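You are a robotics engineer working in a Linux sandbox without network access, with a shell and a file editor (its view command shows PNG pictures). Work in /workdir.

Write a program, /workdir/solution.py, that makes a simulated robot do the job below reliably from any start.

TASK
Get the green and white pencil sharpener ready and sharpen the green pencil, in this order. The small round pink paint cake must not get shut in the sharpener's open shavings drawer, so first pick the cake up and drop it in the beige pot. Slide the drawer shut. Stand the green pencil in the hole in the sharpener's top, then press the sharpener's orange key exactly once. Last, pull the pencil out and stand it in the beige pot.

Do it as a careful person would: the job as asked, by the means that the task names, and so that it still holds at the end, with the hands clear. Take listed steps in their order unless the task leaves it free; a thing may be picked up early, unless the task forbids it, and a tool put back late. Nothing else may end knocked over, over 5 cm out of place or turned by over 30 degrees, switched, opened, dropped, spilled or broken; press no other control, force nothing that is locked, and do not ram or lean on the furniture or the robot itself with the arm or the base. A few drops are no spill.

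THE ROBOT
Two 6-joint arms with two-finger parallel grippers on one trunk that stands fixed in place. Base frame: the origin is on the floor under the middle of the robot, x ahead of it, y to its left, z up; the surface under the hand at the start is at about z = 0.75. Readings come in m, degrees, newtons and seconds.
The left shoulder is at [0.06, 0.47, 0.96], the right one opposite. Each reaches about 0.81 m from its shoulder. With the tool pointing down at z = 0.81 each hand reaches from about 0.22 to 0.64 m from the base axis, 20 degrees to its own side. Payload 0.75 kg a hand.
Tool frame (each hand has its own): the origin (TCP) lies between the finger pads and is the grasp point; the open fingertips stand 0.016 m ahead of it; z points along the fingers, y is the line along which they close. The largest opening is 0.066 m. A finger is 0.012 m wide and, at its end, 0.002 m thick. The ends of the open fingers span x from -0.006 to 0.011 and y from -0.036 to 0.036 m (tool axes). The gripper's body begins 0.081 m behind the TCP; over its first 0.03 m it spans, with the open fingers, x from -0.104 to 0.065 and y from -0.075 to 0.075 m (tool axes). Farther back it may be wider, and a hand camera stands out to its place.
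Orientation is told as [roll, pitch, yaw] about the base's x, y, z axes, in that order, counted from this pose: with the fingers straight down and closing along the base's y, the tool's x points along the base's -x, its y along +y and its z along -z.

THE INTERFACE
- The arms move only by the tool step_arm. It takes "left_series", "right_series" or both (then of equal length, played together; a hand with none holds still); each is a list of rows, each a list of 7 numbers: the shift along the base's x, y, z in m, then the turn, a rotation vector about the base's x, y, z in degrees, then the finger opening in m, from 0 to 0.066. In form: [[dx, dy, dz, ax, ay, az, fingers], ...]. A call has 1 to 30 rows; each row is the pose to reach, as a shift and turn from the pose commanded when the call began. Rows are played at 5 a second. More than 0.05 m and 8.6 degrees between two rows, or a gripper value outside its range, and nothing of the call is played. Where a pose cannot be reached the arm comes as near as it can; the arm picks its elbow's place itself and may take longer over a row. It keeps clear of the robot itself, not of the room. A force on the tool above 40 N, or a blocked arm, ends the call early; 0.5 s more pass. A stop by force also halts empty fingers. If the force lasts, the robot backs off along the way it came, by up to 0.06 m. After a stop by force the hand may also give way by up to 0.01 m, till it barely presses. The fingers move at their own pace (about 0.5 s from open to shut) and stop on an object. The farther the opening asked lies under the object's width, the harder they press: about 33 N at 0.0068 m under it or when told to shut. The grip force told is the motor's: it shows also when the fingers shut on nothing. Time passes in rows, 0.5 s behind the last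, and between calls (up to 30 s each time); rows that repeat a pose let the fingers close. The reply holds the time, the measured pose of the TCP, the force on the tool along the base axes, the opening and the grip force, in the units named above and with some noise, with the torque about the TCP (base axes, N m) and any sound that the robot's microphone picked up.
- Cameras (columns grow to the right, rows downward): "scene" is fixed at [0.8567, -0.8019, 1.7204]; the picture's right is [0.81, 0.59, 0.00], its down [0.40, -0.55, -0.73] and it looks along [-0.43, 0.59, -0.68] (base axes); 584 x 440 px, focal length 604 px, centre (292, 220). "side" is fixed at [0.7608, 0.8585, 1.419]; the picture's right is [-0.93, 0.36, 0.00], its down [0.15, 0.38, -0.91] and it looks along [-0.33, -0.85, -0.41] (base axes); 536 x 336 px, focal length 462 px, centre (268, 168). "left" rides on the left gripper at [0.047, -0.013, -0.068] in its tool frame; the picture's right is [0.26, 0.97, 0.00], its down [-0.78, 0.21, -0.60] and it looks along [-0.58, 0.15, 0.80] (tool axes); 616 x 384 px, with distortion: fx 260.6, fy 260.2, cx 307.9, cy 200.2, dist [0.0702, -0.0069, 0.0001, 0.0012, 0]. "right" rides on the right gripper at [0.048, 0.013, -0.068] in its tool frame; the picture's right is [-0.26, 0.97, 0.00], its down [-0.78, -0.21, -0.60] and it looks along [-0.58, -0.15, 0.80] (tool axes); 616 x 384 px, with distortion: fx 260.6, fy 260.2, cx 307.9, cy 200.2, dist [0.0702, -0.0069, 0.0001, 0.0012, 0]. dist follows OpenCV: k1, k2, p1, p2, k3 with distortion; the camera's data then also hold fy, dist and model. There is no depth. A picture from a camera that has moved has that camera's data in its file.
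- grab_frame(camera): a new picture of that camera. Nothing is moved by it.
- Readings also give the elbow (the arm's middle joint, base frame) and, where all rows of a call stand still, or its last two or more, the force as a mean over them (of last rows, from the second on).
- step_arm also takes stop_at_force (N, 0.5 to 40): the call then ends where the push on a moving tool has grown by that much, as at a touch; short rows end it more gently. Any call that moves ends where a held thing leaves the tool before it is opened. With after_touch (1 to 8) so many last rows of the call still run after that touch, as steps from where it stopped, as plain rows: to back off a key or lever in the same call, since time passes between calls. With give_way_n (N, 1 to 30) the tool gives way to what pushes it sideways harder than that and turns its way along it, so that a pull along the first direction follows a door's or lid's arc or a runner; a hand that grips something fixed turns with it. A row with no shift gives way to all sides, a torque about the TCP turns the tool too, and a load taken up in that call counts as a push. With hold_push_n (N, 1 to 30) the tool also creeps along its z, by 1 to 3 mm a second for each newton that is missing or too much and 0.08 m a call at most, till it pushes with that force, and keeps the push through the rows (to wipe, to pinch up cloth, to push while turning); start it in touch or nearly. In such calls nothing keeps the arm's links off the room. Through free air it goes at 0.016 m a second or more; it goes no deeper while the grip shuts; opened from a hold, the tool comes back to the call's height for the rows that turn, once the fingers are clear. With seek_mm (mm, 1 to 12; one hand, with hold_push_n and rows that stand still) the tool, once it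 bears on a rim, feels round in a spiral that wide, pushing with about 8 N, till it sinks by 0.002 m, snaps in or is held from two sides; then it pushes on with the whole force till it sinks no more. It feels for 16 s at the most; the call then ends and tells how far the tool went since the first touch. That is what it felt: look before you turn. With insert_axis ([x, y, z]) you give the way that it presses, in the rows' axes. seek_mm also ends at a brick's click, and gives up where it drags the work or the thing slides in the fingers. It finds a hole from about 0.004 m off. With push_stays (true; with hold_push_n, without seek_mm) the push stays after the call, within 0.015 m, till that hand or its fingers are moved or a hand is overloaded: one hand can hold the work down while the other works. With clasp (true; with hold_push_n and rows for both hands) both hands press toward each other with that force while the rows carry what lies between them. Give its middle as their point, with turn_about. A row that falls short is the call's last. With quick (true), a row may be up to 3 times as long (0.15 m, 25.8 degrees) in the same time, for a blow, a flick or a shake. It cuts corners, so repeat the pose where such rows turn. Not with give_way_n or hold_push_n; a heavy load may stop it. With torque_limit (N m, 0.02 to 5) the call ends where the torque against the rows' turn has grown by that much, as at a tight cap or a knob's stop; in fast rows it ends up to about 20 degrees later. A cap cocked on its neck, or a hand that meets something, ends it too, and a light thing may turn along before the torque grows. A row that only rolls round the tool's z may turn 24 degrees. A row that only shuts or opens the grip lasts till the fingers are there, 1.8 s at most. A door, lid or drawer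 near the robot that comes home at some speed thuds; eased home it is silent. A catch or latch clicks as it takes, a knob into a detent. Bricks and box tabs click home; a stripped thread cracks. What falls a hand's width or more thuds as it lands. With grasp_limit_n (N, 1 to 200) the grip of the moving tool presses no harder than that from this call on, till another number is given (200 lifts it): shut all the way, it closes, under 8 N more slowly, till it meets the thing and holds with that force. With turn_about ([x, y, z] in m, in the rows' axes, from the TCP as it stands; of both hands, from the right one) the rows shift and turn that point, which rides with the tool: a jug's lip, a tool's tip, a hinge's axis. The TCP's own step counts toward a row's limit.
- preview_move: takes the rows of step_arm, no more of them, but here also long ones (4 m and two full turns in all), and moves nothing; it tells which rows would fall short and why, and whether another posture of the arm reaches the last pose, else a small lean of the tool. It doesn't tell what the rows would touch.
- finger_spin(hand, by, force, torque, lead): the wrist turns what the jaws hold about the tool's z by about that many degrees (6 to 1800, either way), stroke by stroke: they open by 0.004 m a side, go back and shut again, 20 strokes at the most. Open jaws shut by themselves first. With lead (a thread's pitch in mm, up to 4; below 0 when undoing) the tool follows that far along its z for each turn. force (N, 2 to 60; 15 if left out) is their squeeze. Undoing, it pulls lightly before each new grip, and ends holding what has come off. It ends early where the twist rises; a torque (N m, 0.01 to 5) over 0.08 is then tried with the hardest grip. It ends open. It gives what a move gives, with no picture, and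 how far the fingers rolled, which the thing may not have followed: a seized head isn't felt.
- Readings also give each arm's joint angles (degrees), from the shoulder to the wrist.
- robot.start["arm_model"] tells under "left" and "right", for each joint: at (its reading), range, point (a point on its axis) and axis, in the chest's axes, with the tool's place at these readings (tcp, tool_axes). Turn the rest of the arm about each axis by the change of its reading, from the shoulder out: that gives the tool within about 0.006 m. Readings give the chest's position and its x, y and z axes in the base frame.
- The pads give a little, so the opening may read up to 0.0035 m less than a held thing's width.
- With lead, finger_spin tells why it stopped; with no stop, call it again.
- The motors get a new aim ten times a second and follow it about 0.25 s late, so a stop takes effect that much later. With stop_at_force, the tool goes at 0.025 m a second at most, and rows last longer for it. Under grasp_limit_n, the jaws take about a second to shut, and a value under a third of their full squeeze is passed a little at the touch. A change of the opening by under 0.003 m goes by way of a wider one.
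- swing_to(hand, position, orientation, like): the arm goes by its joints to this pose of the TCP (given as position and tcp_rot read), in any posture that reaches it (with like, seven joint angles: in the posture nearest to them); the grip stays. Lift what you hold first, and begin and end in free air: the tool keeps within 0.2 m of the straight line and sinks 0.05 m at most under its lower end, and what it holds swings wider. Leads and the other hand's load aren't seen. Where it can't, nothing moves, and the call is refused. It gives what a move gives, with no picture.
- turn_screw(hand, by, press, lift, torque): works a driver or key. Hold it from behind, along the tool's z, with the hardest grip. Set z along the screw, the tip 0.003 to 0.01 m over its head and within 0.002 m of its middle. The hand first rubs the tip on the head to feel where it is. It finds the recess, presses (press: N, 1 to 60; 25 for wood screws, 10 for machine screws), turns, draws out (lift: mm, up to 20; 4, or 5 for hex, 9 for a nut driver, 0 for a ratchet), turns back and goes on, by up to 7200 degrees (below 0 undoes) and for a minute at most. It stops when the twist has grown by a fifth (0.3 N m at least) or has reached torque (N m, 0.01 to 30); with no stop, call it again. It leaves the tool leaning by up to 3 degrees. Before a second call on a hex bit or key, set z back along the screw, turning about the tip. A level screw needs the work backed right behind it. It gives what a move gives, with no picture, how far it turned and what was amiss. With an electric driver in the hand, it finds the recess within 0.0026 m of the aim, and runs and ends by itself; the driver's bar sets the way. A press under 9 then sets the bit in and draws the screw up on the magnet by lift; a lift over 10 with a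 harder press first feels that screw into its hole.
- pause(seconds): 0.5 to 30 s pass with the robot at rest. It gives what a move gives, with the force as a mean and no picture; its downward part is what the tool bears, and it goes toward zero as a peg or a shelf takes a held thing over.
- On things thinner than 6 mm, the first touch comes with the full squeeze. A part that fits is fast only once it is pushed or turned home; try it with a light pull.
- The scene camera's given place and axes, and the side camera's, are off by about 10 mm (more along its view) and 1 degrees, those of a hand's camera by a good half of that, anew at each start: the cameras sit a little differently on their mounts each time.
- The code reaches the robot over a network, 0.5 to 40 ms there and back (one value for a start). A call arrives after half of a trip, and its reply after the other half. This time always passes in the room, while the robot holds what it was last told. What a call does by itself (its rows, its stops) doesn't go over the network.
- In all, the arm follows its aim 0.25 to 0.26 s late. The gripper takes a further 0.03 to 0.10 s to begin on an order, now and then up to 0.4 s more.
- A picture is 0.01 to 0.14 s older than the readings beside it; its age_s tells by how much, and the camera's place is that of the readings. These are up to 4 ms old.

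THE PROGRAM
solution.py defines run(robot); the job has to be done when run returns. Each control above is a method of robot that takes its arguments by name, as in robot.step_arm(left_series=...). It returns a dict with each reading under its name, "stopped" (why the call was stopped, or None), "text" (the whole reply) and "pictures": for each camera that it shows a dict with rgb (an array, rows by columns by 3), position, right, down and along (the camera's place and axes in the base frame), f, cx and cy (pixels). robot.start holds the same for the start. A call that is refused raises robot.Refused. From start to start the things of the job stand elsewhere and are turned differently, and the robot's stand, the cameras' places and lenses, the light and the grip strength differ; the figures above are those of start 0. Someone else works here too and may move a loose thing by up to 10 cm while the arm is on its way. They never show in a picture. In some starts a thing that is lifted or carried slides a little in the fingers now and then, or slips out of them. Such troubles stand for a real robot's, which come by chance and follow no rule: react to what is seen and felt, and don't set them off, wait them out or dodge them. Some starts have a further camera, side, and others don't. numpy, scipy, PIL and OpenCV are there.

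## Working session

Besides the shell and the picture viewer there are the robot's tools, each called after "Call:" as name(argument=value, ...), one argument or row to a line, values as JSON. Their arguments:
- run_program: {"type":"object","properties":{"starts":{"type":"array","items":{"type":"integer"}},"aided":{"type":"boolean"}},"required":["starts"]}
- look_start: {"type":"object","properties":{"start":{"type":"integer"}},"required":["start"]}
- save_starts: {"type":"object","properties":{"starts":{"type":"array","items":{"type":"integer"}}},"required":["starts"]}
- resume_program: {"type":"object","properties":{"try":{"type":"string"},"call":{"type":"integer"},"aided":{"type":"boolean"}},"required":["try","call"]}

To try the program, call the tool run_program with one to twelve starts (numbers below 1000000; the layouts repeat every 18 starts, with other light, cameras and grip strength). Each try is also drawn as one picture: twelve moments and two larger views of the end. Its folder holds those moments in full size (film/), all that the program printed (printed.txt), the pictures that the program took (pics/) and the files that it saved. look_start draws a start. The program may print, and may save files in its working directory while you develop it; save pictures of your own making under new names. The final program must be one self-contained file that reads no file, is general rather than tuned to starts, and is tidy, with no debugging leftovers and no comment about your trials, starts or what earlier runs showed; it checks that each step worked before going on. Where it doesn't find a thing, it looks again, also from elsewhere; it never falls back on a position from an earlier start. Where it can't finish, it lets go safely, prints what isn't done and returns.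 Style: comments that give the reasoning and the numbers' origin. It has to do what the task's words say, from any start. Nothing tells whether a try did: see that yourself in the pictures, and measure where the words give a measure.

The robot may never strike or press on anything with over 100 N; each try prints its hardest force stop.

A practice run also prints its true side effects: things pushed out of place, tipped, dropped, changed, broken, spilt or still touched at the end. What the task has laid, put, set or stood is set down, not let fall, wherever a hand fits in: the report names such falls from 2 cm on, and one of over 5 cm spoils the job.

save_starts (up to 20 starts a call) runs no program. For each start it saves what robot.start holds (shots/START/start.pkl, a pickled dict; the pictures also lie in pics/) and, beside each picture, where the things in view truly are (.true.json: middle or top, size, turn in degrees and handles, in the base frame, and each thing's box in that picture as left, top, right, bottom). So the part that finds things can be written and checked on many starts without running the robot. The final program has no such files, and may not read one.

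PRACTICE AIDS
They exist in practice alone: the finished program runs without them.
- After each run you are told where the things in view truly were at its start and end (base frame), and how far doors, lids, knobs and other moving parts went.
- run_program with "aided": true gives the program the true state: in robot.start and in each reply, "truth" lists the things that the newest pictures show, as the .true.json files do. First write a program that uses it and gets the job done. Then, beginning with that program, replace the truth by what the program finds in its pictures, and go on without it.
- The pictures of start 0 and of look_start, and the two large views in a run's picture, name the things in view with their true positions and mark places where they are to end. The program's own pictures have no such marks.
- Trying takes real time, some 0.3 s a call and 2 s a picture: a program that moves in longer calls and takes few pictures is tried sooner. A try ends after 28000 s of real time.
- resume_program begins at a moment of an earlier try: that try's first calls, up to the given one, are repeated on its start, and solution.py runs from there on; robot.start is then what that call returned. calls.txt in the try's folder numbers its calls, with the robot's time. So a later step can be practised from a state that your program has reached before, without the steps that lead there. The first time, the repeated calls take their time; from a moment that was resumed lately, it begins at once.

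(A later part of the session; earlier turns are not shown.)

View /workdir/dev/setbacks_040b.png

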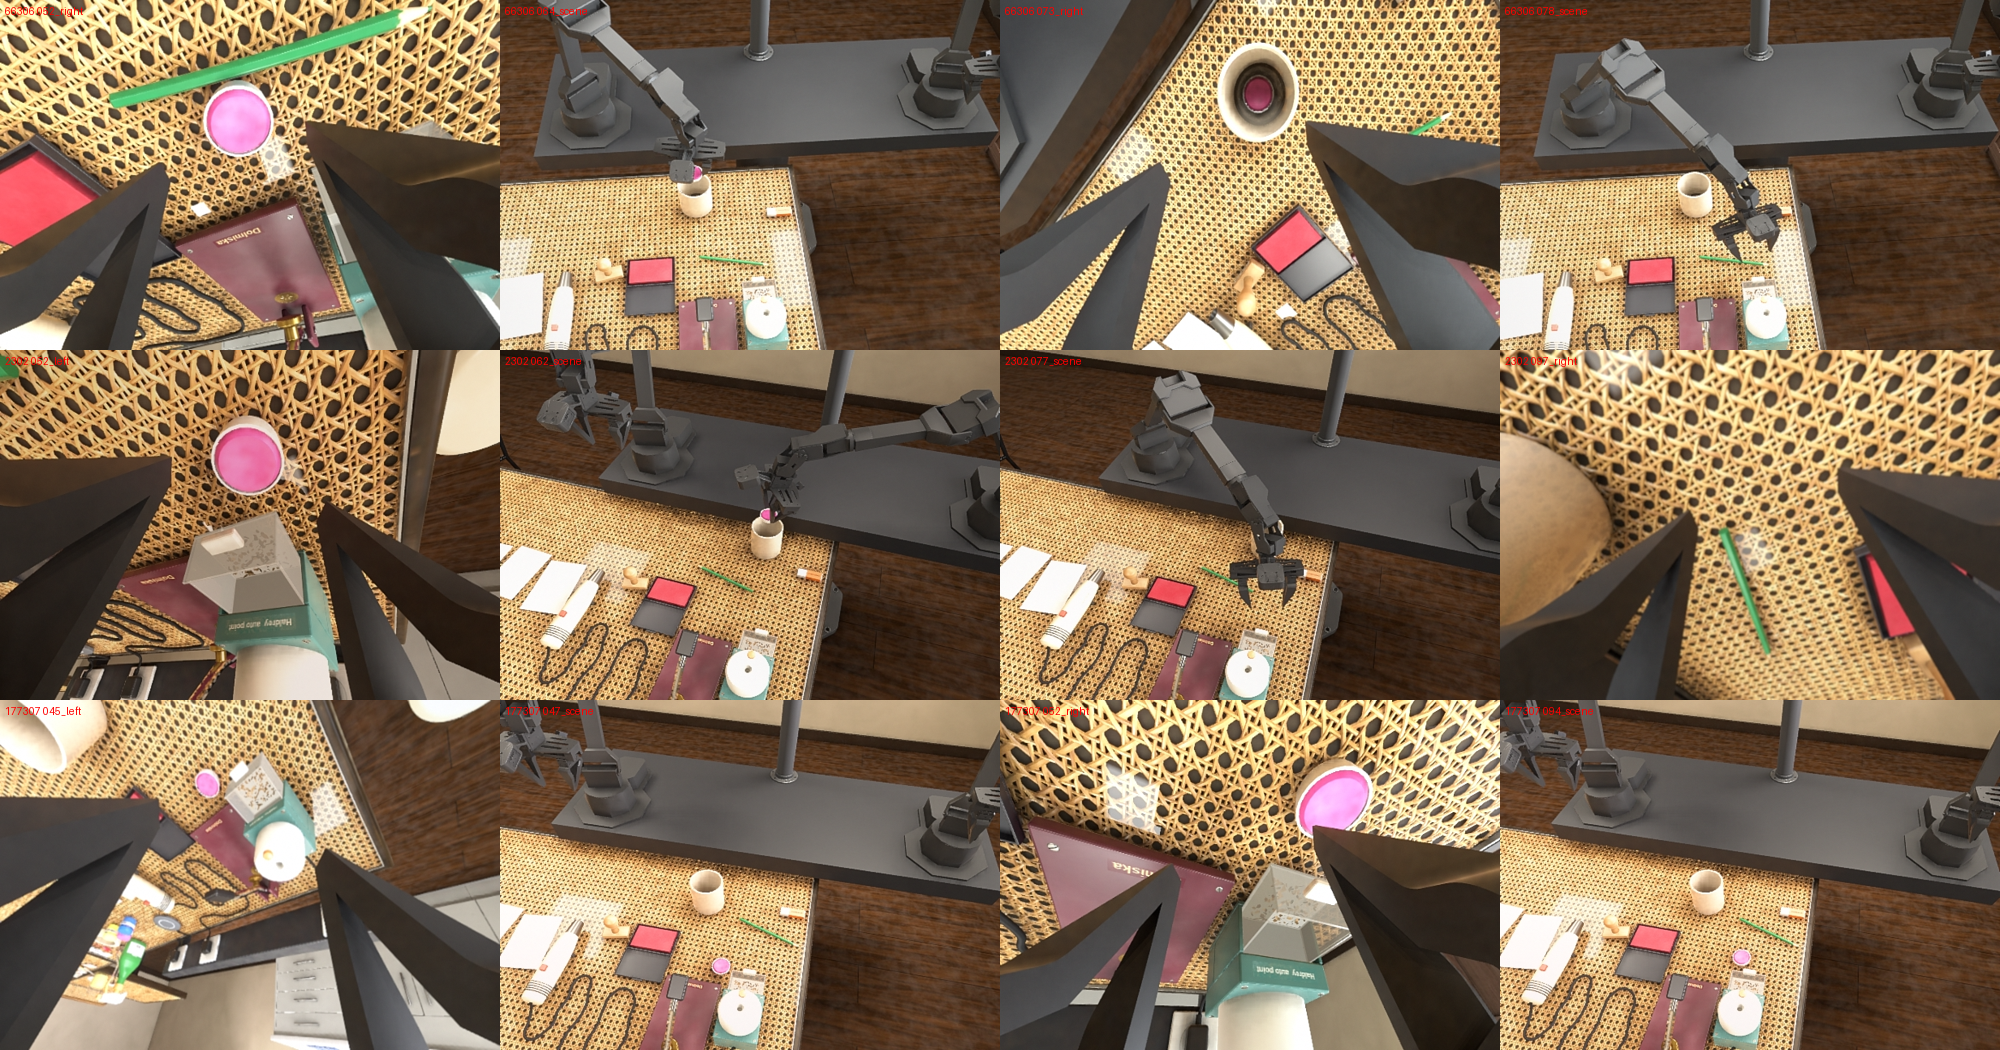

